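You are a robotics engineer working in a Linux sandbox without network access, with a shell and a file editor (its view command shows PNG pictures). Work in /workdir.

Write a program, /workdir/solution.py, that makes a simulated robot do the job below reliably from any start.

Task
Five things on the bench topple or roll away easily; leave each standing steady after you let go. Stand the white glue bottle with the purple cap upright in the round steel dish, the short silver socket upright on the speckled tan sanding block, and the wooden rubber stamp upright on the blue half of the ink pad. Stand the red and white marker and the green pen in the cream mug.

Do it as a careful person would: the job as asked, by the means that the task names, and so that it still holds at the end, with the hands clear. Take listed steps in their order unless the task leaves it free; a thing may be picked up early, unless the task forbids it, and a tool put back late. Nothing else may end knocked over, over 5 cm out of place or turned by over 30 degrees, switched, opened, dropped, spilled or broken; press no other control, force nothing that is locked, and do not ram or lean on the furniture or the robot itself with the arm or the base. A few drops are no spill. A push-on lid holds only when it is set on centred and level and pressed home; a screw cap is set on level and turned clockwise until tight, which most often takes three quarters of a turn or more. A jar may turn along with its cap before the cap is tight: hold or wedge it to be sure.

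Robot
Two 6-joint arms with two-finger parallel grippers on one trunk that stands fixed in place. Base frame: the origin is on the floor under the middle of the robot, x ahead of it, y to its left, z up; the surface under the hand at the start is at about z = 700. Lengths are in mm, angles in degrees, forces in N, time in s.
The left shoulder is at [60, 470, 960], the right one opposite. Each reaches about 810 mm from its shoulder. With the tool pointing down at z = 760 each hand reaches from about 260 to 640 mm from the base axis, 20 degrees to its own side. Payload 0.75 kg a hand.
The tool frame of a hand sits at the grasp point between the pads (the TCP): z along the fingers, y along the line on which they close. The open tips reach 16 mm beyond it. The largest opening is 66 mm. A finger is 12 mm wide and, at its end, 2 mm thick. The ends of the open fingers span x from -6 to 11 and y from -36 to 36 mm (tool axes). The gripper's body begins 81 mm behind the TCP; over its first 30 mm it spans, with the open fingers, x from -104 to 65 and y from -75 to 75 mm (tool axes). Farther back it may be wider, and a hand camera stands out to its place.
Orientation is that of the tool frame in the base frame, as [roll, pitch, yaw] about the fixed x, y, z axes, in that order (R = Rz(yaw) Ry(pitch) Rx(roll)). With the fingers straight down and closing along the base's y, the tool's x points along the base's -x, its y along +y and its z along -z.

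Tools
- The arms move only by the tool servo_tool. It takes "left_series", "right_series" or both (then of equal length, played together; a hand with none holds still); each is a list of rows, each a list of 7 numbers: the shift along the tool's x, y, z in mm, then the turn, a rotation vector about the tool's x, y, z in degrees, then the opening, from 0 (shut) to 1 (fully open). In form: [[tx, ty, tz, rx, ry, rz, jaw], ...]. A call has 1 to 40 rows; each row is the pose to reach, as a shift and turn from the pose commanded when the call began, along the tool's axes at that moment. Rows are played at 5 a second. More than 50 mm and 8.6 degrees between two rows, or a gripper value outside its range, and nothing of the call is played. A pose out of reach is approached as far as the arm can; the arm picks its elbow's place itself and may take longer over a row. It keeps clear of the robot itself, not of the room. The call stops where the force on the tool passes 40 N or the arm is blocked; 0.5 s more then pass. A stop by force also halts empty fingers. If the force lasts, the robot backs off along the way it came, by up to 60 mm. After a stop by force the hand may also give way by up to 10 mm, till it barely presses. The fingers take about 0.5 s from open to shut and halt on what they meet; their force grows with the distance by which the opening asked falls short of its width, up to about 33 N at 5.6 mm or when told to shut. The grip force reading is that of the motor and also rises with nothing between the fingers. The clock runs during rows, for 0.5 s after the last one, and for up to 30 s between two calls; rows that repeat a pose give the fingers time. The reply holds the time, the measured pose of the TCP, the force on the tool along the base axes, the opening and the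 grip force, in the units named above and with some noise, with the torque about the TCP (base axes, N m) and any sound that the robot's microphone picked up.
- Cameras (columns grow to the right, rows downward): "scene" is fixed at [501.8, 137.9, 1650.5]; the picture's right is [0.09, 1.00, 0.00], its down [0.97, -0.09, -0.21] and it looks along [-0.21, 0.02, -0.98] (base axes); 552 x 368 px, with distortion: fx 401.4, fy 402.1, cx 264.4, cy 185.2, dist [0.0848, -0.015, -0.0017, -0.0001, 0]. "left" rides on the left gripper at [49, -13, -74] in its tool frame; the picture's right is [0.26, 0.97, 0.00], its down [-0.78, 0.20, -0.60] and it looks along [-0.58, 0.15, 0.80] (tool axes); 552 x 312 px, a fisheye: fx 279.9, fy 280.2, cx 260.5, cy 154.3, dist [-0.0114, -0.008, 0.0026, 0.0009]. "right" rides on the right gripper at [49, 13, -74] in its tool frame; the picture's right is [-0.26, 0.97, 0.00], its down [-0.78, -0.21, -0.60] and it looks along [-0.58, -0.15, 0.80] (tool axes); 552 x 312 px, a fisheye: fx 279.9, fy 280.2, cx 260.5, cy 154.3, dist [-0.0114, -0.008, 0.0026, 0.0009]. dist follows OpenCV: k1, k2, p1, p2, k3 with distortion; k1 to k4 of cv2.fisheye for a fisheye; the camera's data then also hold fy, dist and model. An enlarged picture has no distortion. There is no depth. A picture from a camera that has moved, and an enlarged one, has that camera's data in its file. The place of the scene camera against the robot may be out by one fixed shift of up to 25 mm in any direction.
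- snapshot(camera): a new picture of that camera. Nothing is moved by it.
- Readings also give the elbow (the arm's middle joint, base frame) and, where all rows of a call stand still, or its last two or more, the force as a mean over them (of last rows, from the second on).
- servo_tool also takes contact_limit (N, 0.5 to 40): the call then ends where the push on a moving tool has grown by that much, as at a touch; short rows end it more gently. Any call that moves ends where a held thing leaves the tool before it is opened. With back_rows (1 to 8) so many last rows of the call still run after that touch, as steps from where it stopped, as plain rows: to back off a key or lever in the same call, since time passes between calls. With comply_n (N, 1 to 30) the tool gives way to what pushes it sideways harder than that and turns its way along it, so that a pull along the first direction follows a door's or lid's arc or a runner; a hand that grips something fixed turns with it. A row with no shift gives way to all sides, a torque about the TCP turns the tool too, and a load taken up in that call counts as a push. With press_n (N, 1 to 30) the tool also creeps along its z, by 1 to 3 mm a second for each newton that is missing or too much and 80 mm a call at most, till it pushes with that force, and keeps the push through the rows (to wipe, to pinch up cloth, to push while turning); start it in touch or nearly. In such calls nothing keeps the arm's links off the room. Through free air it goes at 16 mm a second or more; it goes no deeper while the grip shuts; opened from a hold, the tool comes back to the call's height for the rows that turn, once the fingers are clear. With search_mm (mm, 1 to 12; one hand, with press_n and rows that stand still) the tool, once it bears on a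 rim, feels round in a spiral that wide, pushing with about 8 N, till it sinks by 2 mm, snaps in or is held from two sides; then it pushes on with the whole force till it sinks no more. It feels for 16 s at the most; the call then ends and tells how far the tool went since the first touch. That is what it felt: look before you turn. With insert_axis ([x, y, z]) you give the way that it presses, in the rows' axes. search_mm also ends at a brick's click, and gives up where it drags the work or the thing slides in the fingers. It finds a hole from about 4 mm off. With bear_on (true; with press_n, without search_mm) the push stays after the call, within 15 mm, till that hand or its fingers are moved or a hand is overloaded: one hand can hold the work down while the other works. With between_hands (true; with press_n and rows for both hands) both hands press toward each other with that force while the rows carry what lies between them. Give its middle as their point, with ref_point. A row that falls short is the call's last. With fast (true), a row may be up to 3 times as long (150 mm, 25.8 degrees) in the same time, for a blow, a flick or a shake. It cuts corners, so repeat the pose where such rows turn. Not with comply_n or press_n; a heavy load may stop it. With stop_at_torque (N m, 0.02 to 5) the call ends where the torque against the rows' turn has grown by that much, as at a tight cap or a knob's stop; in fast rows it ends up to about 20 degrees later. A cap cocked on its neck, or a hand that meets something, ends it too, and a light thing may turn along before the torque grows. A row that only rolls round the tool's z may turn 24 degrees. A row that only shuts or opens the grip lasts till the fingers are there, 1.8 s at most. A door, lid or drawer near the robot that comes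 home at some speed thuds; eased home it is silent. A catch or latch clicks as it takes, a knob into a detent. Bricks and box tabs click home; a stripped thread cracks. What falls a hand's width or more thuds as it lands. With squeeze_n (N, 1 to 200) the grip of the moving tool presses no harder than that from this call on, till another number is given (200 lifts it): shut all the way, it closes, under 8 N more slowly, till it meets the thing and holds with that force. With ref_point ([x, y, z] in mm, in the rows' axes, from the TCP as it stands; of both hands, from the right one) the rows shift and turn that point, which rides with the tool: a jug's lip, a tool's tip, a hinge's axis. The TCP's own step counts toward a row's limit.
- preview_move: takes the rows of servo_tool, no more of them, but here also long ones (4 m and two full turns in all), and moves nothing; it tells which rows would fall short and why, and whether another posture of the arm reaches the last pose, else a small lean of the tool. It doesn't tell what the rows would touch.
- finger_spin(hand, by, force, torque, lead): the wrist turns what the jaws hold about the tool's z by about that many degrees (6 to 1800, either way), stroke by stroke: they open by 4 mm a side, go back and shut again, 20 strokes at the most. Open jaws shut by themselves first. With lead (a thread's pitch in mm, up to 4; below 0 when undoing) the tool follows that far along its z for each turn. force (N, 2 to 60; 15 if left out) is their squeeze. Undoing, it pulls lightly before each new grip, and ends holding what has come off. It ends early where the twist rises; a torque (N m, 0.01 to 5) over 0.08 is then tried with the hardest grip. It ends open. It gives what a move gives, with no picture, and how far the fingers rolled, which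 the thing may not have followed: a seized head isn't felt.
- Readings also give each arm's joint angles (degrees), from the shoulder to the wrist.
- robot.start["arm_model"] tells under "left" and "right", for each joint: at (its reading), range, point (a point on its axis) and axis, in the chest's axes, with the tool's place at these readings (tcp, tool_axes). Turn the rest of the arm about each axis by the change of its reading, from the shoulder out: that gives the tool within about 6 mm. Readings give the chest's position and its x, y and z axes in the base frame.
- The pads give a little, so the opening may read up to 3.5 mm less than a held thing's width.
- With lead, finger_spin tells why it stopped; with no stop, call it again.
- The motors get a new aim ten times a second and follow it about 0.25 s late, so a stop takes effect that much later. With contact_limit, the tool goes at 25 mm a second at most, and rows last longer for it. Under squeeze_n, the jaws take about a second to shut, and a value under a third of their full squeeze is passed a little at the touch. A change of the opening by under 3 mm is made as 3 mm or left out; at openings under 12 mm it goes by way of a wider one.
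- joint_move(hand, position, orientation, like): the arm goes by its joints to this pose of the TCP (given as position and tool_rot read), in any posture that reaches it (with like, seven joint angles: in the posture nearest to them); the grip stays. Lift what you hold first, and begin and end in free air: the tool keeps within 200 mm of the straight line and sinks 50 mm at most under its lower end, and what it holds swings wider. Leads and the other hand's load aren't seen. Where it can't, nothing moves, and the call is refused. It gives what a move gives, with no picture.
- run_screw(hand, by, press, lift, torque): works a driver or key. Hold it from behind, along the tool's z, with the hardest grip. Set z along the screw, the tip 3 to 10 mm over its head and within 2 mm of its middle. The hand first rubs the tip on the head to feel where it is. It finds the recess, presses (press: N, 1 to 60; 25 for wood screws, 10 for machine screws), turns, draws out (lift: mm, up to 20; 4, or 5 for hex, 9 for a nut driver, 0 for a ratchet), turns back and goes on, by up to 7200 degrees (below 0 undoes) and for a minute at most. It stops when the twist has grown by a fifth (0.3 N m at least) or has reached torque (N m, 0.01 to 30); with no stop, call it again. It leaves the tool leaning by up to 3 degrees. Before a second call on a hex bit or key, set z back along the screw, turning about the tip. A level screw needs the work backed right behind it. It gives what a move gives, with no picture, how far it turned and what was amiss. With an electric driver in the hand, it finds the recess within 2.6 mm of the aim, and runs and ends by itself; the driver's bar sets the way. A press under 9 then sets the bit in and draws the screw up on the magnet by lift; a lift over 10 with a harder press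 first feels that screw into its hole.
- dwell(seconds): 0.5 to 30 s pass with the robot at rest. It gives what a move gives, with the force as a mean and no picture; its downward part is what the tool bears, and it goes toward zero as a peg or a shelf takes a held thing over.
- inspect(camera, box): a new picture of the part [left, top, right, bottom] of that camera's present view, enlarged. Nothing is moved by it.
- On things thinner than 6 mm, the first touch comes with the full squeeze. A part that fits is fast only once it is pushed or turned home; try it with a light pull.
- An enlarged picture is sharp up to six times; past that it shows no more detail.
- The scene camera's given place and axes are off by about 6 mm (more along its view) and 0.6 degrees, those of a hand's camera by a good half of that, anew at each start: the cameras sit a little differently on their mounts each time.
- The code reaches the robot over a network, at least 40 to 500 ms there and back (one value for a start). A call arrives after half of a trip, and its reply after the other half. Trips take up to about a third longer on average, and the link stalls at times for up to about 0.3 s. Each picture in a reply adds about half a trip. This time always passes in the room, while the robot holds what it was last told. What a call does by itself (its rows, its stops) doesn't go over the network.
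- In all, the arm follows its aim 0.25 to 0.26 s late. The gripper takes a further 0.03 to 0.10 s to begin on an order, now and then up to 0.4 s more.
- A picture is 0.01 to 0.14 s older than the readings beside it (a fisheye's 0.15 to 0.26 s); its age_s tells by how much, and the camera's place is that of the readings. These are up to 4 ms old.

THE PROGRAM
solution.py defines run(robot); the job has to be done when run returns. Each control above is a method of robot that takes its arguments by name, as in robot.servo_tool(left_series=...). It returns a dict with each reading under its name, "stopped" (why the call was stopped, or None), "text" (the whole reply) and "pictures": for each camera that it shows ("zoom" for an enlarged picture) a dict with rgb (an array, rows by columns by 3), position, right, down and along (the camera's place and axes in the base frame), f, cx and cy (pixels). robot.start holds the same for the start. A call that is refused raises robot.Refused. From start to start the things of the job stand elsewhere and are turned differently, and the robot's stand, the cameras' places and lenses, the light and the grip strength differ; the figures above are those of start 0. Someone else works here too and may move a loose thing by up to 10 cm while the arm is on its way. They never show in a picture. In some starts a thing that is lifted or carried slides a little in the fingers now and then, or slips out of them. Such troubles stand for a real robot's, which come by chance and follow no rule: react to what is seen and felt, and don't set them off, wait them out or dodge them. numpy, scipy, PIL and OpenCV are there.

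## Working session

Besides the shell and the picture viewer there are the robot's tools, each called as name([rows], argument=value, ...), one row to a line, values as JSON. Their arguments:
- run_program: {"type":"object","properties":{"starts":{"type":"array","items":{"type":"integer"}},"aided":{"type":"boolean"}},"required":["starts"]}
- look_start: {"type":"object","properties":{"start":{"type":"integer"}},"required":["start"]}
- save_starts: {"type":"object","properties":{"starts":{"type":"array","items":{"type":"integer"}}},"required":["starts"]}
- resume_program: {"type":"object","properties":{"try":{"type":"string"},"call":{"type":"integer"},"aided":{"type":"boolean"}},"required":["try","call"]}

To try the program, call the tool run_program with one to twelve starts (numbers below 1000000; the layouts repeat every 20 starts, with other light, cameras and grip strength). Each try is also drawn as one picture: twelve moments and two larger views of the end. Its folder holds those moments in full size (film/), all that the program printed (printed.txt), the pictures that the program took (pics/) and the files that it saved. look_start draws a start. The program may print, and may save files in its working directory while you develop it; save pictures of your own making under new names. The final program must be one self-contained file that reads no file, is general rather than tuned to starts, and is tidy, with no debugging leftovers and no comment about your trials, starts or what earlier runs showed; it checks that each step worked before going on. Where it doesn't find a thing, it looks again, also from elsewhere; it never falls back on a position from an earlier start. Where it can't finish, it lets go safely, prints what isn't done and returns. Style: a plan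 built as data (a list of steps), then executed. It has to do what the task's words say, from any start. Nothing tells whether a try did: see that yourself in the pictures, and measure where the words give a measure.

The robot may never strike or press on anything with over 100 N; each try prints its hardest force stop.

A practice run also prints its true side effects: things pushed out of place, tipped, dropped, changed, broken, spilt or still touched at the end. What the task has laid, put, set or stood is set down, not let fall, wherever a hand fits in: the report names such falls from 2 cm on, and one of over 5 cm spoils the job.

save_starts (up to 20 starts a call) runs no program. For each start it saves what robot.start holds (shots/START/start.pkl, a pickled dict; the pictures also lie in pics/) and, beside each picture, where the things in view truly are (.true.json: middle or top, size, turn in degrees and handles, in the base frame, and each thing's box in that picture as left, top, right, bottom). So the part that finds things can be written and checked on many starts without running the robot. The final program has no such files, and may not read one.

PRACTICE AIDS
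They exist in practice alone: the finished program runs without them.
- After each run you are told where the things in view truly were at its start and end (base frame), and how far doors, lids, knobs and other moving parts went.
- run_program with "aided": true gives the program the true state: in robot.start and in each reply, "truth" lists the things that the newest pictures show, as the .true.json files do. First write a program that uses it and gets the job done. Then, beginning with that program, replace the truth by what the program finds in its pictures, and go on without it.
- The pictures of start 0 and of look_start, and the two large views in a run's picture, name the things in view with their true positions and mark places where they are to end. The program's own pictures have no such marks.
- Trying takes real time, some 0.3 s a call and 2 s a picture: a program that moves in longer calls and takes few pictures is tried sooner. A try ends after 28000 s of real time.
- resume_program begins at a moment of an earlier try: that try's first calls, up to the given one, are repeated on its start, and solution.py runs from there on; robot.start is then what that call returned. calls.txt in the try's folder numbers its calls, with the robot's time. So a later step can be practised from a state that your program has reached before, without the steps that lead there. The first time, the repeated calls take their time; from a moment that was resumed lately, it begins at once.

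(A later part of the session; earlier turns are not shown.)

run_program(starts=[1,2,3,4], aided=true)

```text
start 1: the program ran to its end; ended at 612 s after 267 calls; force stops 0; side effects: none; picture: runs/007_start1/film.png
truly, at the start (base frame, mm): glue bottle middle [311.0, -70.0, 787.0], turned -16.0 degrees; screw dish top [550.0, 10.0, 714.0], turned -90.0 degrees; 19 mm socket middle [425.0, 84.0, 714.0], turned 132.0 degrees; sanding block middle [600.0, 150.0, 715.0], turned -90.0 degrees; rubber stamp middle [574.0, 282.0, 739.0], turned 23.0 degrees; ink pad top [467.0, 418.0, 714.0], turned -86.0 degrees; marker pen middle [309.0, 42.0, 709.0], turned 81.0 degrees; mug middle [470.0, 190.0, 747.0], turned 168.0 degrees; pen middle [294.0, 270.0, 705.0], turned -72.0 degrees; spray bottle trigger middle [544.0, -216.0, 925.0], turned to -0.0 degrees (shut 0.0, open 20.0); steel parts dish middle [550.0, 10.0, 721.0], turned -90.0 degrees; spare plate screw middle [544.0, -92.0, 704.0], turned -70.0 degrees; spray bottle middle [580.0, -210.0, 835.0], turned 10.0 degrees; spare plate screw middle [528.0, -154.0, 704.0], turned 170.0 degrees; spare plate screw middle [574.0, -108.0, 704.0], turned 40.0 degrees; parts drawer middle [417.0, 80.0, 591.0], slid to 0.0 (shut 0.0, open 330.0)
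truly, at the end (base frame, mm): glue bottle middle [546.0, 13.0, 801.0], turned -11.0 degrees; screw dish top [550.0, 10.0, 714.0], turned -90.0 degrees; 19 mm socket middle [599.0, 149.0, 744.0], turned 87.0 degrees; sanding block middle [600.0, 150.0, 715.0], turned -90.0 degrees; rubber stamp middle [471.0, 418.0, 753.0], turned 93.0 degrees; ink pad top [467.0, 418.0, 714.0], turned -86.0 degrees; marker pen middle [496.0, 200.0, 772.0], turned 48.0 degrees; mug middle [471.0, 190.0, 747.0], turned 169.0 degrees; pen middle [499.0, 186.0, 766.0], turned -136.0 degrees
truly, parts that move: spray bottle trigger turns from 0 (shut) to 20 (open) degrees: -0 at the start, -0 to -0 on the way, -0 at the end; parts drawer slides from 0 (shut) to 330 (open) mm: 0 at the start, 0 to 0 on the way, 0 at the end; spare castor wheel turns from 0 (shut) to 360 (open) degrees: -0 at the start, -0 to -0 on the way, -0 at the end; tool drawer slides from 0 (shut) to 330 (open) mm: 0 at the start, 0 to 0 on the way, 0 at the end
bottle to dish: the bottle isn't where it was
done: all five things stand in their places
calls 267 time 609.5 real 780

start 2: the program ran to its end; ended at 580 s after 344 calls; force stops 0; side effects: none; picture: runs/007_start2/film.png
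truly, at the start (base frame, mm): glue bottle middle [355.0, -84.0, 787.0], turned -157.0 degrees; screw dish top [500.0, -40.0, 714.0], turned -90.0 degrees; 19 mm socket middle [321.0, 33.0, 714.0], turned 127.0 degrees; sanding block middle [550.0, 100.0, 715.0], turned -90.0 degrees; rubber stamp middle [572.0, 227.0, 739.0], turned 44.0 degrees; ink pad top [459.0, 226.0, 714.0], turned 23.0 degrees; marker pen middle [279.0, 131.0, 709.0], turned -158.0 degrees; mug middle [438.0, 120.0, 747.0], turned 0.0 degrees; pen middle [279.0, 308.0, 705.0], turned 5.0 degrees; steel parts dish middle [500.0, -40.0, 721.0], turned -90.0 degrees; ink pad middle [445.0, 259.0, 708.0], turned 23.0 degrees; spray bottle middle [530.0, -260.0, 835.0], turned 10.0 degrees; spare plate screw middle [494.0, -142.0, 704.0], turned -70.0 degrees; spare plate screw middle [478.0, -204.0, 704.0], turned 170.0 degrees
truly, at the end (base frame, mm): glue bottle middle [355.0, -84.0, 787.0], turned -157.0 degrees; screw dish top [500.0, -40.0, 714.0], turned -90.0 degrees; 19 mm socket middle [321.0, 33.0, 714.0], turned 127.0 degrees; sanding block middle [550.0, 100.0, 715.0], turned -90.0 degrees; rubber stamp middle [461.0, 224.0, 753.0], turned 24.0 degrees; ink pad top [459.0, 226.0, 714.0], turned 23.0 degrees; marker pen middle [433.0, 126.0, 771.0], turned -140.0 degrees; mug middle [438.0, 120.0, 747.0], turned 0.0 degrees; pen middle [420.0, 135.0, 766.0], turned -146.0 degrees
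truly, parts that move: parts drawer slides from 0 (shut) to 330 (open) mm: 0 at the start, 0 to 0 on the way, 0 at the end; raised staple slides from 0 (shut) to 4 (open) mm: 0 at the start, 0 to 0 on the way, 0 at the end; tool drawer slides from 0 (shut) to 330 (open) mm: 0 at the start, 0 to 0 on the way, 0 at the end
bottle to dish: no clear way for the arm
bottle to dish: no clear way for the arm
bottle to dish: no clear way for the arm
bottle to dish: no clear way for the arm
bottle to dish: no clear way for the arm
bottle to dish: no clear way for the arm
bottle to dish: no clear way for the arm
socket to block: no arm has a clear way to do it
socket to block: no arm has a clear way to do it
socket to block: no arm has a clear way to do it
socket to block: no arm has a clear way to do it
socket to block: no arm has a clear way to do it
socket to block: no arm has a clear way to do it
socket to block: no arm has a clear way to do it
pen to mug: no surface where one was expected
not done: the bottle isn't standing on or in the dish
not done: the socket isn't standing on or in the block
calls 344 time 579.2 real 882

start 3: the program ran to its end; ended at 623 s after 238 calls; force stops 0; side effects: none; picture: runs/007_start3/film.png
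truly, at the start (base frame, mm): glue bottle middle [362.0, -281.0, 787.0], turned -5.0 degrees; screw dish top [500.0, -240.0, 714.0], turned -90.0 degrees; 19 mm socket middle [390.0, -154.0, 714.0], turned -157.0 degrees; sanding block middle [550.0, -100.0, 715.0], turned -90.0 degrees; rubber stamp middle [484.0, 79.0, 739.0], turned -127.0 degrees; ink pad top [329.0, 167.0, 714.0], turned -89.0 degrees; marker pen middle [265.0, -130.0, 709.0], turned 2.0 degrees; mug middle [437.0, -67.0, 747.0], turned -162.0 degrees; pen middle [328.0, 55.0, 705.0], turned 10.0 degrees; ink pad middle [365.0, 168.0, 708.0], turned -89.0 degrees; spray bottle trigger middle [494.0, -466.0, 925.0], turned to -0.0 degrees (shut 0.0, open 20.0); steel parts dish middle [500.0, -240.0, 721.0], turned -90.0 degrees
truly, at the end (base frame, mm): glue bottle middle [499.0, -239.0, 801.0], turned -10.0 degrees; screw dish top [500.0, -240.0, 714.0], turned -90.0 degrees; 19 mm socket middle [551.0, -114.0, 744.0], turned 121.0 degrees; sanding block middle [550.0, -100.0, 715.0], turned -90.0 degrees; rubber stamp middle [331.0, 168.0, 753.0], turned -89.0 degrees; ink pad top [329.0, 167.0, 714.0], turned -88.0 degrees; marker pen middle [430.0, 31.0, 771.0], turned 20.0 degrees; mug middle [399.0, 22.0, 747.0], turned -161.0 degrees; pen middle [406.0, 35.0, 767.0], turned -93.0 degrees
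truly, parts that move: spray bottle trigger turns from 0 (shut) to 20 (open) degrees: -0 at the start, -0 to -0 on the way, -0 at the end; parts drawer slides from 0 (shut) to 330 (open) mm: 0 at the start, 0 to 0 on the way, 0 at the end; spare castor wheel turns from 0 (shut) to 360 (open) degrees: -0 at the start, -0 to -0 on the way, -0 at the end; tool drawer slides from 0 (shut) to 330 (open) mm: 0 at the start, 0 to 0 on the way, 0 at the end
done: all five things stand in their places
calls 238 time 617.3 real 786

start 4: the program ran to its end; ended at 666 s after 295 calls; force stops 0; side effects: none; picture: runs/007_start4/film.png
truly, at the start (base frame, mm): glue bottle middle [253.0, -164.0, 787.0], turned -32.0 degrees; screw dish top [500.0, -40.0, 714.0], turned -90.0 degrees; 19 mm socket middle [324.0, 150.0, 714.0], turned 97.0 degrees; sanding block middle [550.0, 100.0, 715.0], turned -90.0 degrees; rubber stamp middle [583.0, 231.0, 739.0], turned -139.0 degrees; ink pad top [316.0, 350.0, 714.0], turned -88.0 degrees; marker pen middle [278.0, -34.0, 709.0], turned 98.0 degrees; mug middle [438.0, 120.0, 747.0], turned 0.0 degrees; pen middle [362.0, 224.0, 705.0], turned -16.0 degrees; spray bottle trigger middle [494.0, -266.0, 925.0], turned to -0.0 degrees (shut 0.0, open 20.0); steel parts dish middle [500.0, -40.0, 721.0], turned -90.0 degrees; spare plate screw middle [494.0, -142.0, 704.0], turned -70.0 degrees; spray bottle middle [530.0, -260.0, 835.0], turned 10.0 degrees; spare plate screw middle [478.0, -204.0, 704.0], turned 170.0 degrees; spare plate screw middle [524.0, -158.0, 704.0], turned 40.0 degrees; ink pad middle [352.0, 352.0, 708.0], turned -88.0 degrees
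truly, at the end (base frame, mm): glue bottle middle [497.0, -40.0, 801.0], turned -79.0 degrees; screw dish top [500.0, -40.0, 714.0], turned -90.0 degrees; 19 mm socket middle [551.0, 102.0, 744.0], turned 82.0 degrees; sanding block middle [550.0, 100.0, 715.0], turned -90.0 degrees; rubber stamp middle [316.0, 349.0, 753.0], turned -85.0 degrees; ink pad top [316.0, 350.0, 714.0], turned -88.0 degrees; marker pen middle [428.0, 131.0, 771.0], turned 48.0 degrees; mug middle [438.0, 120.0, 747.0], turned 0.0 degrees; pen middle [433.0, 118.0, 767.0], turned -132.0 degrees
truly, parts that move: spray bottle trigger turns from 0 (shut) to 20 (open) degrees: -0 at the start, -0 to -0 on the way, -0 at the end; parts drawer slides from 0 (shut) to 330 (open) mm: 0 at the start, 0 to 0 on the way, 0 at the end; spare castor wheel turns from 0 (shut) to 360 (open) degrees: -0 at the start, -0 to -0 on the way, -0 at the end; raised staple slides from 0 (shut) to 4 (open) mm: 0 at the start, 0 to 0 on the way, 0 at the end; tool drawer slides from 0 (shut) to 330 (open) mm: 0 at the start, 0 to 0 on the way, 0 at the end
socket to block: the socket isn't where it was
socket to block: no arm has a clear way to do it
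socket to block: no arm has a clear way to do it
socket to block: no arm has a clear way to do it
socket to block: no arm has a clear way to do it
socket to block: no arm has a clear way to do it
not done: the socket isn't standing on or in the block
calls 295 time 663.4 real 857
```

```bash
cd /workdir; cat > tr.sh <<'EOF'
#!/bin/sh
# tr.sh run from to
awk -v a=$2 -v b=$3 '{n=substr($1,2,length($1)-2)+0; if(n>=a&&n<=b)print}' runs/$1/trace.txt | sed 's/ lens \[.*//; s/ sd \[.*//; s/follow //; s/verdict //; s/the force on the tool passed its limit//' | cut -c1-${4:-200}
EOF
chmod +x tr.sh; for s in 1 2 3 4; do echo == $s; grep "plan_move\|TRUTH\|touch_down\|EXC\|False\|FAILED\|spot" runs/007_start$s/trace.txt | grep -v "no arm has" | cut -c1-150 | awk '!s[substr($0,index($0,"]"))]++'; done
```

```text
== 1
[1] TRUTH spare plate screw [544 -92 704] -> [528 -154 704] tilt 80
[1] TRUTH spare plate screw [528 -154 704] -> [574 -108 704] tilt 80
[10] plan_move bottle->dish left cost 0.8 tilt 34>34 q [-71 34 88 29 30 -48] [-42 45 65 -5 36 9]
[11] TRUTH spare plate screw [574 -108 704] -> [544 -92 704] tilt 80
[26] TRUTH spare plate screw [544 -92 704] -> [574 -108 704] tilt 80
[26] TRUTH spare plate screw [574 -108 704] -> [528 -154 704] tilt 80
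[27] TRUTH spare plate screw [528 -154 704] -> [544 -92 704] tilt 80
[39] touch_down 8.0 after [0.3 -0.1 8.1]
[40] TRUTH glue bottle [546 13 809] -> [546 13 801] tilt 0
[54] plan_move bottle->dish left cost 1.2 tilt 44>44 q [-46 45 68 24 27 -38] [-40 45 68 -25 24 29]
[65] spot bottle 0.00 1.00 [0 0 88] z1.00
[65] spot bottle 0.69 1.00 [535 26 802] z1.00
[78] plan_move socket->block left cost 1.9 tilt 24>24 q [-51 46 91 29 28 -64] [-26 58 58 -20 45 43]
[88] look FAILED
[89] spot socket 0.49 0.51 [505 26 728] z1.00
[109] touch_down -0.9 after [-0.3 -0.1 -0.7]
[125] plan_move stamp->pad left cost 0.1 tilt 14>14 q [-17 46 78 -11 45 32] [-10 25 115 15 30 -51]
[154] touch_down -0.3 after [3.7 -0.4 -0.3]
[167] plan_move marker->mug left cost 1.5 tilt 30>-42 q [-46 40 110 -68 26 111] [-46 44 79 44 67 64]
[181] touch_down -0.2 after [0.2 -1.2 -0.1]
[202] touch_down -6.1 after [1.4 1.5 -6.0]
[203] TRUTH marker pen [491 195 776] -> [498 199 772] tilt 66
[216] spot marker 1.15 0.84 [477 210 772] z0.83
[216] plan_move pen->mug left cost 3.4 tilt 25>-62 q [-16 27 143 -82 25 131] [-54 51 74 62 78 56]
[231] touch_down -0.8 after [-0.9 0.3 -0.5]
[253] touch_down -5.0 after [-0.2 0.5 -4.9]
[254] TRUTH pen [499 172 778] -> [499 186 766] tilt 64
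[267] spot pen 1.06 0.76 [487 202 771] z0.83
== 2
[1] TRUTH spare plate screw [494 -142 704] -> [478 -204 704] tilt 80
[12] spot dish 0.34 0.74 [441 266 721] z1.00
[12] spot bottle 0.00 1.00 [0 0 88] z1.00
[20] spot dish 0.33 0.67 [432 255 721] z1.00
[20] spot pen 0.13 1.00 [404 116 771] z-0.83
[20] spot socket 0.61 1.00 [713 511 714] z1.00
[21] TRUTH spare plate screw [478 -204 704] -> [494 -142 704] tilt 80
[22] spot dish 0.35 0.75 [441 264 721] z1.00
[30] spot dish 0.29 0.69 [439 258 721] z1.00
[30] spot pen 0.14 0.19 [404 116 771] z-0.83
[30] spot socket 0.61 1.00 [713 512 714] z1.00
[32] spot dish 0.34 0.75 [441 264 721] z1.00
[40] spot dish 0.29 0.67 [433 256 721] z1.00
[40] spot pen 0.15 0.16 [404 116 771] z-0.83
[40] spot socket 0.60 1.00 [713 511 714] z1.00
[50] spot dish 0.29 0.68 [435 256 721] z1.00
[50] spot pen 0.15 0.21 [406 118 771] z-0.83
[51] spot dish 0.35 0.74 [440 264 721] z1.00
[59] spot dish 0.29 0.67 [435 256 721] z1.00
[59] spot pen 0.14 0.24 [404 116 771] z-0.83
[69] spot dish 0.29 0.67 [435 255 721] z1.00
[69] spot pen 0.14 0.16 [403 118 771] z-0.83
[78] spot dish 0.29 0.66 [432 256 721] z1.00
[78] spot pen 0.13 0.17 [403 118 771] z-0.83
[86] spot pen 0.14 0.15 [403 118 771] z-0.83
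[94] spot pen 0.13 0.22 [404 116 771] z-0.83
[94] spot socket 0.62 1.00 [713 511 714] z1.00
[102] spot dish 0.30 0.66 [434 256 721] z1.00
[102] spot pen 0.13 0.15 [403 118 771] z-0.83
[102] spot socket 0.61 1.00 [712 511 714] z1.00
[110] spot dish 0.29 0.68 [440 258 721] z1.00
[118] spot dish 0.29 0.68 [440 257 721] z1.00
[118] spot pen 0.13 0.09 [403 120 771] z-0.83
[126] spot dish 0.30 0.66 [433 256 721] z1.00
[134] spot dish 0.29 0.66 [434 256 721] z1.00
[134] spot socket 0.60 1.00 [713 512 714] z1.00
[134] plan_move stamp->pad left cost 0.1 tilt 14>14 q [-25 49 73 -2 45 6] [-29 32 102 -9 33 27]
[148] TRUTH spare plate screw [494 -142 704] -> [524 -158 704] tilt 80
[149] TRUTH spare plate screw [524 -158 704] -> [494 -142 704] tilt 80
[160] touch_down -0.6 after [1.0 0.3 -0.6]
[173] spot dish 0.32 0.98 [440 256 721] z1.00
[173] plan_move marker->mug left cost 2.7 tilt 12>-65 q [-47 36 110 -23 29 131] [-64 51 80 66 79 45]
[175] TRUTH spare plate screw [524 -158 704] -> [478 -204 704] tilt 80
[189] touch_down 0.5 after [0.9 -1.0 0.5]
[211] touch_down -5.8 after [0.3 -1.0 -5.7]
[212] TRUTH marker pen [426 126 773] -> [431 130 772] tilt 66
[225] spot dish 0.84 1.00 [492 -30 721] z1.00
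[225] spot bottle 0.88 1.00 [347 -75 788] z1.00
[225] spot marker 0.86 0.67 [418 124 772] z0.83
[225] spot socket 0.77 0.53 [433 186 714] z1.00
[225] plan_move pen->mug left cost 3.5 tilt 25>-62 q [-29 39 110 -4 55 148] [-24 35 111 -88 56 -39]
[239] touch_down 0.8 after [0.2 -0.4 1.1]
[260] touch_down EXC Setback('no surface where one was expected')
[277] touch_down -0.2 after [0.3 -0.3 -0.1]
[291] spot marker 0.96 0.77 [426 141 772] z-0.83
[291] plan_move pen->mug left cost 2.9 tilt 23>-62 q [-38 30 136 55 28 -150] [-66 52 73 56 89 48]
[305] touch_down 0.5 after [-0.0 0.2 0.6]
[315] verdict mug hand False score 0.43 shown 0.39 d [-16.6 1.3 0.0]
[328] touch_down -4.2 after [-0.2 -0.0 -4.1]
[329] TRUTH pen [405 133 778] -> [420 135 766] tilt 57
[344] spot marker 0.80 0.88 [424 134 772] z-0.83
[344] spot pen 1.00 0.73 [415 143 771] z0.83
[344] spot socket 0.62 1.00 [713 512 714] z1.00
== 3
[9] plan_move bottle->dish right cost 0.0 tilt 4>4 q [31 11 120 -0 45 1] [27 32 81 0 62 -6]
[10] TRUTH spare plate screw [493 -342 704] -> [524 -358 704] tilt 80
[10] TRUTH spare plate screw [524 -358 704] -> [478 -404 704] tilt 80
[11] TRUTH spare plate screw [478 -404 704] -> [493 -342 704] tilt 80
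[13] TRUTH spare plate screw [493 -342 704] -> [478 -404 704] tilt 80
[13] TRUTH spare plate screw [478 -404 704] -> [524 -358 704] tilt 80
[14] TRUTH spare plate screw [524 -358 704] -> [493 -342 704] tilt 80
[37] touch_down 0.3 after [0.5 0.2 0.3]
[49] plan_move socket->block right cost 2.3 tilt 14>14 q [36 43 94 25 46 -98] [32 60 52 12 59 -30]
[51] TRUTH mug [437 -67 747] -> [399 22 747] tilt 0
[77] touch_down 4.4 after [-0.3 -0.9 4.1]
[78] TRUTH 19 mm socket [550 -115 751] -> [551 -114 744] tilt 0
[92] spot mug 0.73 1.00 [419 19 748] z1.00
[92] plan_move stamp->pad left cost 1.6 tilt 14>14 q [-39 58 53 -14 63 72] [-47 25 116 -11 26 30]
[128] touch_down -0.4 after [1.7 0.0 -0.4]
[140] plan_move marker->mug right cost 1.6 tilt 30>-42 q [43 52 81 24 75 -149] [61 47 72 -45 43 -99]
[150] look FAILED
[151] spot marker 0.33 0.86 [228 -138 709] z0.00
[155] touch_down 0.7 after [-0.2 1.3 0.7]
[166] verdict mug hand False score 0.49 shown 0.34 d [-2.4 13.8 0.0]
[176] touch_down -5.5 after [0.5 0.5 -5.5]
[177] TRUTH marker pen [424 25 773] -> [430 31 771] tilt 65
[189] spot marker 0.86 0.89 [428 25 772] z0.83
[189] plan_move pen->mug right cost 4.1 tilt 12>-65 q [65 53 73 3 44 57] [40 46 88 101 50 48]
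[203] touch_down 0.5 after [0.6 1.7 0.5]
[224] touch_down -3.5 after [0.5 1.1 -3.6]
[225] TRUTH pen [398 25 777] -> [406 35 767] tilt 87
[238] spot marker 0.91 0.77 [429 21 772] z0.83
[238] spot pen 0.64 0.47 [412 25 771] z0.83
== 4
[1] TRUTH spare plate screw [494 -142 704] -> [478 -204 704] tilt 80
[1] TRUTH spare plate screw [478 -204 704] -> [524 -158 704] tilt 80
[9] plan_move bottle->dish right cost 0.7 tilt 24>24 q [50 8 129 33 28 -68] [44 45 61 4 50 -9]
[10] TRUTH spare plate screw [524 -158 704] -> [478 -204 704] tilt 80
[10] TRUTH spare plate screw [478 -204 704] -> [494 -142 704] tilt 80
[10] TRUTH spare plate screw [494 -142 704] -> [524 -158 704] tilt 80
[25] TRUTH spare plate screw [524 -158 704] -> [494 -142 704] tilt 80
[43] touch_down 0.4 after [0.9 1.5 0.4]
[44] TRUTH glue bottle [499 -41 806] -> [497 -40 801] tilt 0
[56] plan_move socket->block left cost 1.5 tilt 14>14 q [-55 35 112 26 27 -77] [-37 60 52 2 54 -7]
[85] touch_down 16.8 after [-1.3 1.1 14.5]
[86] TRUTH 19 mm socket [552 99 762] -> [551 102 744] tilt 0
[99] spot socket 0.93 1.00 [554 108 744] z1.00
[99] plan_move socket->block left cost 1.8 tilt 24>24 q [-37 50 72 3 35 -11] [-37 53 68 2 35 -11]
[108] verdict socket hand False score 0.06 shown 1.00 d [0.0 0.0 0.0]
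[109] spot socket 0.59 0.46 [482 -2 728] z1.00
[155] plan_move stamp->pad left cost 0.3 tilt 14>14 q [-24 50 69 0 46 -11] [-33 13 140 28 26 -99]
[183] touch_down -0.9 after [2.1 -1.3 -0.6]
[195] plan_move marker->mug left cost 1.8 tilt 25>-50 q [-58 44 96 -43 28 57] [-60 48 74 47 78 62]
[209] touch_down 0.1 after [0.3 -0.8 0.2]
[232] touch_down -6.9 after [1.1 -1.9 -5.9]
[233] TRUTH marker pen [427 122 774] -> [433 126 771] tilt 65
[245] spot marker 1.22 0.74 [431 132 772] z0.83
[245] plan_move pen->mug left cost 3.8 tilt 18>-69 q [-51 31 127 44 22 -77] [-65 55 72 64 85 52]
[258] touch_down 0.0 after [0.5 -0.6 0.3]
[280] touch_down -5.5 after [1.0 -1.9 -4.6]
[281] TRUTH marker pen [433 126 771] -> [428 131 771] tilt 66
[281] TRUTH pen [432 104 778] -> [433 118 767] tilt 72
[295] spot pen 1.04 0.68 [420 120 771] z-0.83
```

```bash
cd /workdir && wc -l src/*.py && cat build.sh && cat tr.sh
```

```text
  104 src/a_base.py
   61 src/b_things.py
  229 src/c1_view.py
  138 src/c2_find.py
   68 src/d_kin.py
  275 src/e_arm.py
  243 src/f_bench.py
  215 src/g_plan.py
  196 src/h_job.py
 1529 total
#!/bin/sh
# ./build.sh [dev]
cd /workdir; cat src/*.py > solution.py; [ "$1" = dev ] && cat dev/tail.py >> solution.py; python3 -c "import ast;ast.parse(open('solution.py').read())"; wc -l solution.py
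#!/bin/sh
# tr.sh run from to
awk -v a=$2 -v b=$3 '{n=substr($1,2,length($1)-2)+0; if(n>=a&&n<=b)print}' runs/$1/trace.txt | sed 's/ lens \[.*//; s/ sd \[.*//; s/follow //; s/verdict //; s/the force on the tool passed its limit//' | cut -c1-${4:-200}
```

```bash
cd /workdir && cat src/a_base.py src/b_things.py src/c1_view.py
```

```text
"""Stand the glue bottle, the socket and the stamp on their places, and two pens in the mug.

The scene camera finds the things and maps the grain of the bench top. A hand's camera matches
that grain, which tells where the hand truly is among the things. Lengths are in mm, angles in
degrees; a pose is a 4 x 4 matrix in the frame of that map, where the bench top is at z = BENCH.
"""
from dataclasses import dataclass

import cv2
import numpy as np
from scipy.optimize import least_squares
from scipy.spatial import cKDTree
from scipy.spatial.transform import Rotation

PLAN = [
    ("bottle", "dish"),
    ("socket", "block"),
    ("stamp", "pad"),
    ("marker", "mug"),
    ("pen", "mug"),
]
TRIES_PER_STEP = 7
BENCH = 700.0


class Setback(Exception):
    """A move or a check came out otherwise than planned."""


# ---------------------------------------------------------------------------------- geometry

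UP = np.array([0.0, 0.0, 1.0])


def turn(x=0.0, y=0.0, z=0.0):
    """The pose that only turns, by a rotation vector."""
    T = np.eye(4)
    T[:3, :3] = cv2.Rodrigues(np.radians([x, y, z], dtype=float))[0]
    return T


def shift(x=0.0, y=0.0, z=0.0):
    """The pose that only shifts."""
    T = np.eye(4)
    T[:3, 3] = x, y, z
    return T


def carried(T, points):
    """Points given in the frame (or frames) T, in the frame that T is given in."""
    return points @ np.swapaxes(T[..., :3, :3], -1, -2) + T[..., None, :3, 3]


def twist(A, B):
    """The shift and the rotation vector, along the common axes, that lead from pose A to B."""
    spin = Rotation.from_matrix(B[:3, :3] @ A[:3, :3].T).as_rotvec(degrees=True)
    return np.r_[B[:3, 3] - A[:3, 3], spin]


def nudged(T, step):
    """Pose T after a twist."""
    return shift(*(T[:3, 3] + step[:3])) @ turn(*step[3:]) @ shift(*-T[:3, 3]) @ T


def line(A, B, spacing=5.0, angle=2.0):
    """Poses on the straight way from A to B."""
    step = twist(A, B)
    count = int(max(np.linalg.norm(step[:3]) / spacing, np.linalg.norm(step[3:]) / angle)) + 2
    return np.array([nudged(A, step * part) for part in np.linspace(0, 1, count)])


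def spaced(low, high, spacing):
    return np.linspace(low, high, int(np.ceil(abs(high - low) / spacing)) + 1)


def grid(xs, ys, zs):
    return np.stack(np.meshgrid(xs, ys, zs, indexing="ij"), -1).reshape(-1, 3).astype(float)


def circle(radius, z, count):
    angle = np.linspace(0, 2 * np.pi, count, endpoint=False)
    return np.c_[radius * np.cos(angle), radius * np.sin(angle), np.full(count, float(z))]


def lathed(*profile):
    """Points all over the round body with these (radius, z) corners."""
    rings = [np.linspace(a, b, int(np.hypot(*np.subtract(a, b)) / 8) + 2) for a, b in zip(profile, profile[1:])]
    return np.vstack([circle(radius, z, max(12, int(radius))) for radius, z in np.unique(np.vstack(rings), axis=0)])


def brick(xs, ys, zs, spacing=8.0):
    """Points all over the box with these (low, high) sides."""
    points = grid(*(spaced(*side, spacing) for side in (xs, ys, zs)))
    return points[((points == points.min(0)) | (points == points.max(0))).any(1)]


def blur(image, sigma):
    return cv2.GaussianBlur(image, (0, 0), sigma)


def ramp(value, low, high):
    return np.clip((value - low) / (high - low), 0, 1)


# ------------------------------------------------------------------------------------ things

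@dataclass
class Kind:
    """A thing in its own frame: it stands on the origin, with z up."""

    parts: list             # (colour, points) of its convex parts; the first colour is sought
    rings: tuple = ()       # (radius, z) of round edges, by which bare steel is found
    period: float = 360.0   # the turn about z after which it looks the same; 0 if it is round
    lying: tuple = ()       # the poses in which it may lie on a level through the origin
    stands: bool = True     # whether it stands by itself
    grips: tuple = ()       # heights at which the fingers may take it
    width: float = 0.0      # its width there
    lowest_tip: float = 0.0  # when it stands, the fingertips stay this far above its foot
    load: float = 0.0       # its mass in kg
    seat: float = 0.0       # the height of the surface that it offers to other things

    def __post_init__(self):
        self.cloud = np.vstack([points for _, points in self.parts])
        self.rests = [np.eye(4)] * self.stands + list(self.lying)


def laid(axis_height, length, lean=0.0):
    """The pose of a thing that lies on its side, with the middle of its axis over the origin."""
    return shift(z=axis_height) @ turn(x=90 - lean) @ shift(z=-length / 2)


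OVAL = np.array([1.0, 0.636, 1.0])
KINDS = {
    "pad": Kind([("blue", brick((-49.5, 49.5), (-30.5, 30.5), (13.5, 14))),
                 ("other", brick((-54, 54), (-35, 35), (0, 6)))], period=180, seat=14),
    "block": Kind([("wood", brick((-55, 55), (-31, 31), (0, 29.5)))], period=180, seat=30),
    "mug": Kind([("cream", lathed((37, 0), (39.5, 4), (39.5, 95))),
                 ("cream", brick((39, 70), (-6, 6), (74, 82))),
                 ("cream", brick((68, 75), (-6, 6), (40, 74))),
                 ("cream", brick((39, 66), (-6, 6), (22, 32)))], seat=10),
    "dish": Kind([("other", lathed((63, 0), (75, 42)))], rings=((74.6, 42), (63, 14)), period=0, seat=14),
    "bottle": Kind([("purple", lathed((14.5, 130), (14.5, 146), (6.5, 151))),
                    ("purple", lathed((6.5, 151), (3, 175))),
                    ("white", np.vstack([lathed((33, 85), (33, 102), (26, 116)) * OVAL, circle(14, 129, 14)])),
                    ("any", lathed((31, 0), (33, 5), (33, 85)) * OVAL)],
                   period=180, lying=(laid(21, 175),), grips=(139,), width=29, lowest_tip=130, load=0.25),
    "stamp": Kind([("wood", lathed((7.5, 37), (14, 52), (15.5, 60), (13.5, 69), (8, 75), (1, 77))),
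                   ("wood", lathed((8.7, 15), (7.5, 37))),
                   ("wood", brick((-31, 31), (-15, 15), (10, 15))),
                   ("any", brick((-31, 31), (-15, 15), (0, 10)))],
                  period=180, lying=(laid(15, 77),), grips=(60,), width=31, lowest_tip=40, load=0.05),
    "marker": Kind([("red", lathed((9, 91), (9, 134), (7, 139))),
                    ("red", lathed((7.5, 0), (8.5, 8))),
                    ("white", lathed((8.5, 8), (8.5, 89)))],
                   lying=(laid(9, 139),), stands=False, grips=(112, 27), width=18, load=0.02),
    "pen": Kind([("green", lathed((5, 50), (5, 133))),
                 ("dark", lathed((4.5, 16), (5, 50))),
                 ("other", lathed((0.5, 0), (4, 16))),
                 ("other", lathed((2, 133), (2, 142)))],
                lying=(laid(5, 142),), stands=False, grips=(116, 28), width=10, load=0.01),
    "socket": Kind([("other", lathed((13, 0), (13, 28)))], rings=((9.3, 14),), period=0,
                   grips=(17,), width=24, lowest_tip=7, load=0.07),
}


# ---------------------------------------------------------------------------------- pictures

# colour: hue, its tolerance, and the saturations between which it fades in, against the bench
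COLOURS = {
    "purple": (57, 24, 0.15, 0.40),
    "red": (-3, 24, 0.20, 0.55),
    "green": (-133, 32, 0.12, 0.35),
    "blue": (122, 20, 0.25, 0.55),
    "wood": (-54, 24, 0.14, 0.30),
    "cream": (-64, 32, 0.04, 0.11),
}
BENCH_TINT = np.array([-0.06, 0.0])


def camera_pose(picture):
    left, _, right = np.linalg.svd(np.array([picture["right"], picture["down"], picture["along"]], float).T)
    T = shift(*picture["position"])
    T[:3, :3] = left @ right
    return T


def tint_of(rgb):
    """Log red and log blue over green."""
    level = np.log(rgb.astype(np.float32) + 10)
    return level[..., ::2] - level[..., 1:2]


def bench_tone(pixels):
    """The tint and the grey level of the bench top, which many of these pixels show."""
    tint, grey = tint_of(pixels), pixels.mean(1)
    plain = (grey > 60) & (grey < 225) & (np.abs(tint - BENCH_TINT).max(1) < 0.13)
    if plain.sum() < 200:
        return BENCH_TINT, 130.0
    return np.median(tint[plain], axis=0), np.median(grey[plain])


class View:
    """A picture without distortion, its camera's pose, and the pixels that the robot leaves open."""

    def __init__(self, rgb, pose, f, centre):
        self.rgb, self.pose, self.f, self.centre = rgb, pose, f, np.array(centre, float)
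        self.open = (blur(rgb.max(2), 1.5) > 0).astype(np.uint8)
        self.shades = {}

    def project(self, points):
        local = (points - self.pose[:3, 3]) @ self.pose[:3, :3]
        return local[..., :2] / np.maximum(local[..., 2:], 3.0) * self.f + self.centre

    def depth(self, points):
        return (points - self.pose[:3, 3]) @ self.pose[:3, 2]

    def rays(self, pixels):
        """The directions in which pixels look, each one unit deep."""
        flat = (pixels - self.centre) / self.f
        return flat @ self.pose[:3, :2].T + self.pose[:3, 2]

    def on_level(self, pixels, z):
        rays = self.rays(pixels)
        return self.pose[:3, 3] + rays * (z - self.pose[2, 3]) / np.minimum(rays[..., 2:], -0.02)

    def paint(self, mask, points, value, margin=0.0):
        """Fill the outline of a convex body, grown by a margin, in a mask of this picture."""
        depth = self.depth(points)
        if depth.max() > 3.0:
            hull = cv2.convexHull(np.clip(self.project(points[depth > 3.0]), -4000, 4000).round().astype(np.int32))
            cv2.fillConvexPoly(mask, hull, value)
            if margin:
                cv2.polylines(mask, [hull], True, value, int(2 * margin * self.f / max(depth.mean(), 40)) + 1)

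    def from_above(self, image, low, size, z):
        """An image of this view redrawn on a level, one pixel a millimetre, rows along x."""
        points = grid(low[0] + np.arange(size[0]), low[1] + np.arange(size[1]), [z]).reshape(*size, 3)
        pixels = self.project(points).astype(np.float32)
        return cv2.remap(image, pixels, None, cv2.INTER_LINEAR)

    def shade(self, colour):
        """How well each pixel matches a colour, from 0 to 1."""
        if not self.shades:
            soft = blur(self.rgb.astype(np.float32), 0.8)
            bench_tint, bench_grey = bench_tone(self.rgb[self.open > 0][::7])
            red, blue = np.moveaxis(tint_of(soft) - bench_tint, 2, 0)
            glare = ramp(soft.max(2), 205, 255)
            hue, saturation = np.degrees(np.arctan2(blue, red)), np.hypot(red, blue) * (1 + glare)
            for name, (middle, tolerance, faint, full) in COLOURS.items():
                off = np.abs((hue - middle + 180) % 360 - 180)
                self.shades[name] = ramp(-off, -tolerance - 10, -tolerance + 6) * ramp(saturation, faint, full)
            self.shades["blue"] *= ramp(soft[..., 2] / bench_grey, 0.6, 0.9)
            self.shades["cream"] *= ramp(-saturation, -0.50, -0.36) * ramp(soft[..., 0] / bench_grey, 0.3, 0.5)
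            reach = 5 + 10 * self.f / (self.pose[2, 3] - BENCH)
            for name in ("cream", "wood"):
                nearby = cv2.dilate(blur(self.shades[name], 2.0), np.ones((int(reach), int(reach))))
                self.shades[name] = np.maximum(self.shades[name], np.minimum(glare, nearby))
            self.shades["dark"] = ramp(-soft[..., 1] / bench_grey, -0.95, -0.55)
            self.shades["white"] = (ramp(soft.min(2), 1.1 * bench_grey, min(1.5 * bench_grey, 240))
                                    * ramp(-saturation, -0.25, -0.12))
        return self.shades[colour].astype(np.float32, copy=False)


def view_of(picture, pose):
    return View(picture["rgb"], pose, picture["f"], (picture["cx"], picture["cy"]))


def stitched(pictures, pose):
    """One view out of enlarged pictures that one camera took from one place."""
    f = np.median([picture["f"] for picture in pictures])
    corners = np.vstack([(np.array([(0, 0), p["rgb"].shape[1::-1]]) - (p["cx"], p["cy"])) * f / p["f"]
                         for p in pictures])
    centre, size = -corners.min(0), np.ptp(corners, axis=0).astype(int)
    total = np.zeros((size[1], size[0], 4), np.float32)
    for p in pictures:
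        scale = f / p["f"]
        warp = np.c_[scale * np.eye(2), centre - scale * np.array([p["cx"], p["cy"]])]
        weight = np.outer(*(np.minimum(np.hanning(n + 2)[1:-1], 0.2) for n in p["rgb"].shape[:2]))[..., None]
        tile = np.dstack([p["rgb"] * weight, weight]).astype(np.float32)
        total += cv2.warpAffine(tile, warp, tuple(size))
    rgb = total[..., :3] / np.maximum(total[..., 3:], 1e-12)
    return View(rgb.round().clip(0, 255).astype(np.uint8), pose, f, centre)


class BenchMap:
    """The grain of the bench top, by which a hand's camera tells where it is."""

    LOW, SIZE = np.array([120, -750]), np.array([800, 1500])

    def __init__(self):
        self.total = np.zeros(self.SIZE, np.float32)
        self.weight = np.zeros(self.SIZE, np.float32)

    @staticmethod
    def grain(view, bare, low, size):
        """The fine mottle of the bare bench from above, at an even contrast, and where it is seen."""
        sigma = 0.4 * view.f / (view.pose[2, 3] - BENCH + 40)
        level = np.log(view.from_above(blur(view.rgb.astype(np.float32), sigma), low, size, BENCH) + 6)
        grey = level.mean(2)
        soft = blur(grey, 1.2)
        slope = np.hypot(cv2.Sobel(soft, -1, 1, 0), cv2.Sobel(soft, -1, 0, 1)) / 8
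        seen = ((view.from_above(bare, low, size, BENCH) > 0) & (slope < 0.022) & (soft > np.log(50))
                & (soft < np.log(240)) & (np.abs(blur(level - grey[..., None], 1.5)).max(2) < 0.16))
        seen = cv2.erode(seen.astype(np.float32), np.ones((5, 5)))

        def mean(image, sigma):
            return blur(image * seen, sigma) / (blur(seen, sigma) + 1e-4)

        mottle = mean(grey, 1.0) - mean(grey, 4.0)
        mottle -= mean(mottle, 4.0)
        return np.clip(mottle / (np.sqrt(mean(mottle ** 2, 8.0)) + 0.0005), -2.5, 2.5) * seen, seen

    def add(self, view, bare):
        """Take in a view of the scene camera; give the mask of the bare bench in it."""
        mottle, seen = self.grain(view, bare, self.LOW, self.SIZE)
        self.total += mottle
        self.weight += seen
        return seen.astype(np.uint8)

    def matches(self, view, bare, reach, size):
        """Patches of the bench: where the view puts them, where the map has them, and how alike they are."""
        pixels = np.argwhere(bare[::12, ::12])[:, ::-1] * 12.0
        pixels = pixels[view.rays(pixels)[:, 2] < -0.28 * np.linalg.norm(view.rays(pixels), axis=1)]
        if len(pixels) < 30:
            return np.zeros((0, 5))
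        ground = view.on_level(pixels, BENCH)[:, :2]
        low, high = (np.clip(np.percentile(ground, share, axis=0) + pad, self.LOW, self.LOW + self.SIZE).astype(int)
                     for share, pad in ((2, -10), (98, 10)))
        if (high - low).min() <= size:
            return np.zeros((0, 5))
        mottle, seen = self.grain(view, bare, low, high - low)
        stride = int(max(size / 3, np.sqrt(seen.sum() / 90)))
        found = []
        for i in range(0, len(seen) - size, stride):
            for j in range(0, seen.shape[1] - size, stride):
                patch = np.s_[i:i + size, j:j + size]
                corner = low + (i, j) - self.LOW
                first, last = np.maximum(corner - reach, 0), corner + size + reach
                window = np.s_[first[0]:last[0], first[1]:last[1]]
                weight = self.weight[window]
                if seen[patch].mean() < 0.45 or weight.max() == 0:
                    continue
                shared = cv2.matchTemplate(np.minimum(weight, 1), seen[patch], cv2.TM_CCORR).clip(0.3 * size ** 2)
                alike = cv2.matchTemplate(self.total[window] / np.maximum(weight, 1), mottle[patch], cv2.TM_CCORR)
                place, height = peak(alike / np.sqrt(shared))
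                if place is not None:
                    middle = np.argwhere(seen[patch]).mean(0)
                    quality = height / np.sqrt(shared[tuple(place.round().astype(int))])
                    found.append([*(low + (i, j) + middle), *(self.LOW + first + place + middle), quality])
        found = np.reshape(found, (-1, 5))
        return found[found[:, 4] > 0.22]

    def register(self, view, bare, reach):
        """Move a view to where its grain matches the map; give that twist's covariance, or None."""
        guess, step = view.pose, np.zeros(6)
        for reach, size, tolerance in ((reach, 52, 5.0), (10, 40, 2.0), (5, 32, 1.0)):
            found = self.matches(view, bare, reach, size)
            if len(found) < 6:
                break
            pixels = view.project(np.c_[found[:, :2], np.full(len(found), BENCH)])
            _, agree = cv2.estimateAffine2D(found[:, :2].copy(), found[:, 2:4].copy(),
                                            ransacReprojThreshold=1.5 * tolerance + 0.04 * reach)
            agree = agree[:, 0] > 0

            def misses(step):
                view.pose = nudged(guess, step)
                return view.on_level(pixels, BENCH)[:, :2] - found[:, 2:4]

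            def residuals(step):
                weighted = misses(step)[agree] * found[agree, 4:] / (0.25 * tolerance)
                return np.r_[weighted.ravel(), step[:3] / 20, step[3:] / 4]

            for _ in range(3):
                fit = least_squares(residuals, step, loss="soft_l1")
                step = fit.x
                agree = np.linalg.norm(misses(step), axis=1) < 1.3 * tolerance
            if agree.sum() < 6:
                break
        else:
            if agree.mean() > 0.4:
                return 4 * np.linalg.inv(fit.jac.T @ fit.jac + 1e-4 * np.eye(6))
        view.pose = guess
        return None


def peak(surface):
    """The place of a surface's highest point, between its samples, and its height; None at an edge."""
    i, j = np.unravel_index(surface.argmax(), surface.shape)
    if not (0 < i < len(surface) - 1 and 0 < j < surface.shape[1] - 1):
        return None, surface[i, j]
    before, after = surface[[i - 1, i], [j, j - 1]], surface[[i + 1, i], [j, j + 1]]
    return (i, j) + 0.5 * (after - before) / (2 * surface[i, j] - before - after + 1e-9), surface[i, j]
```

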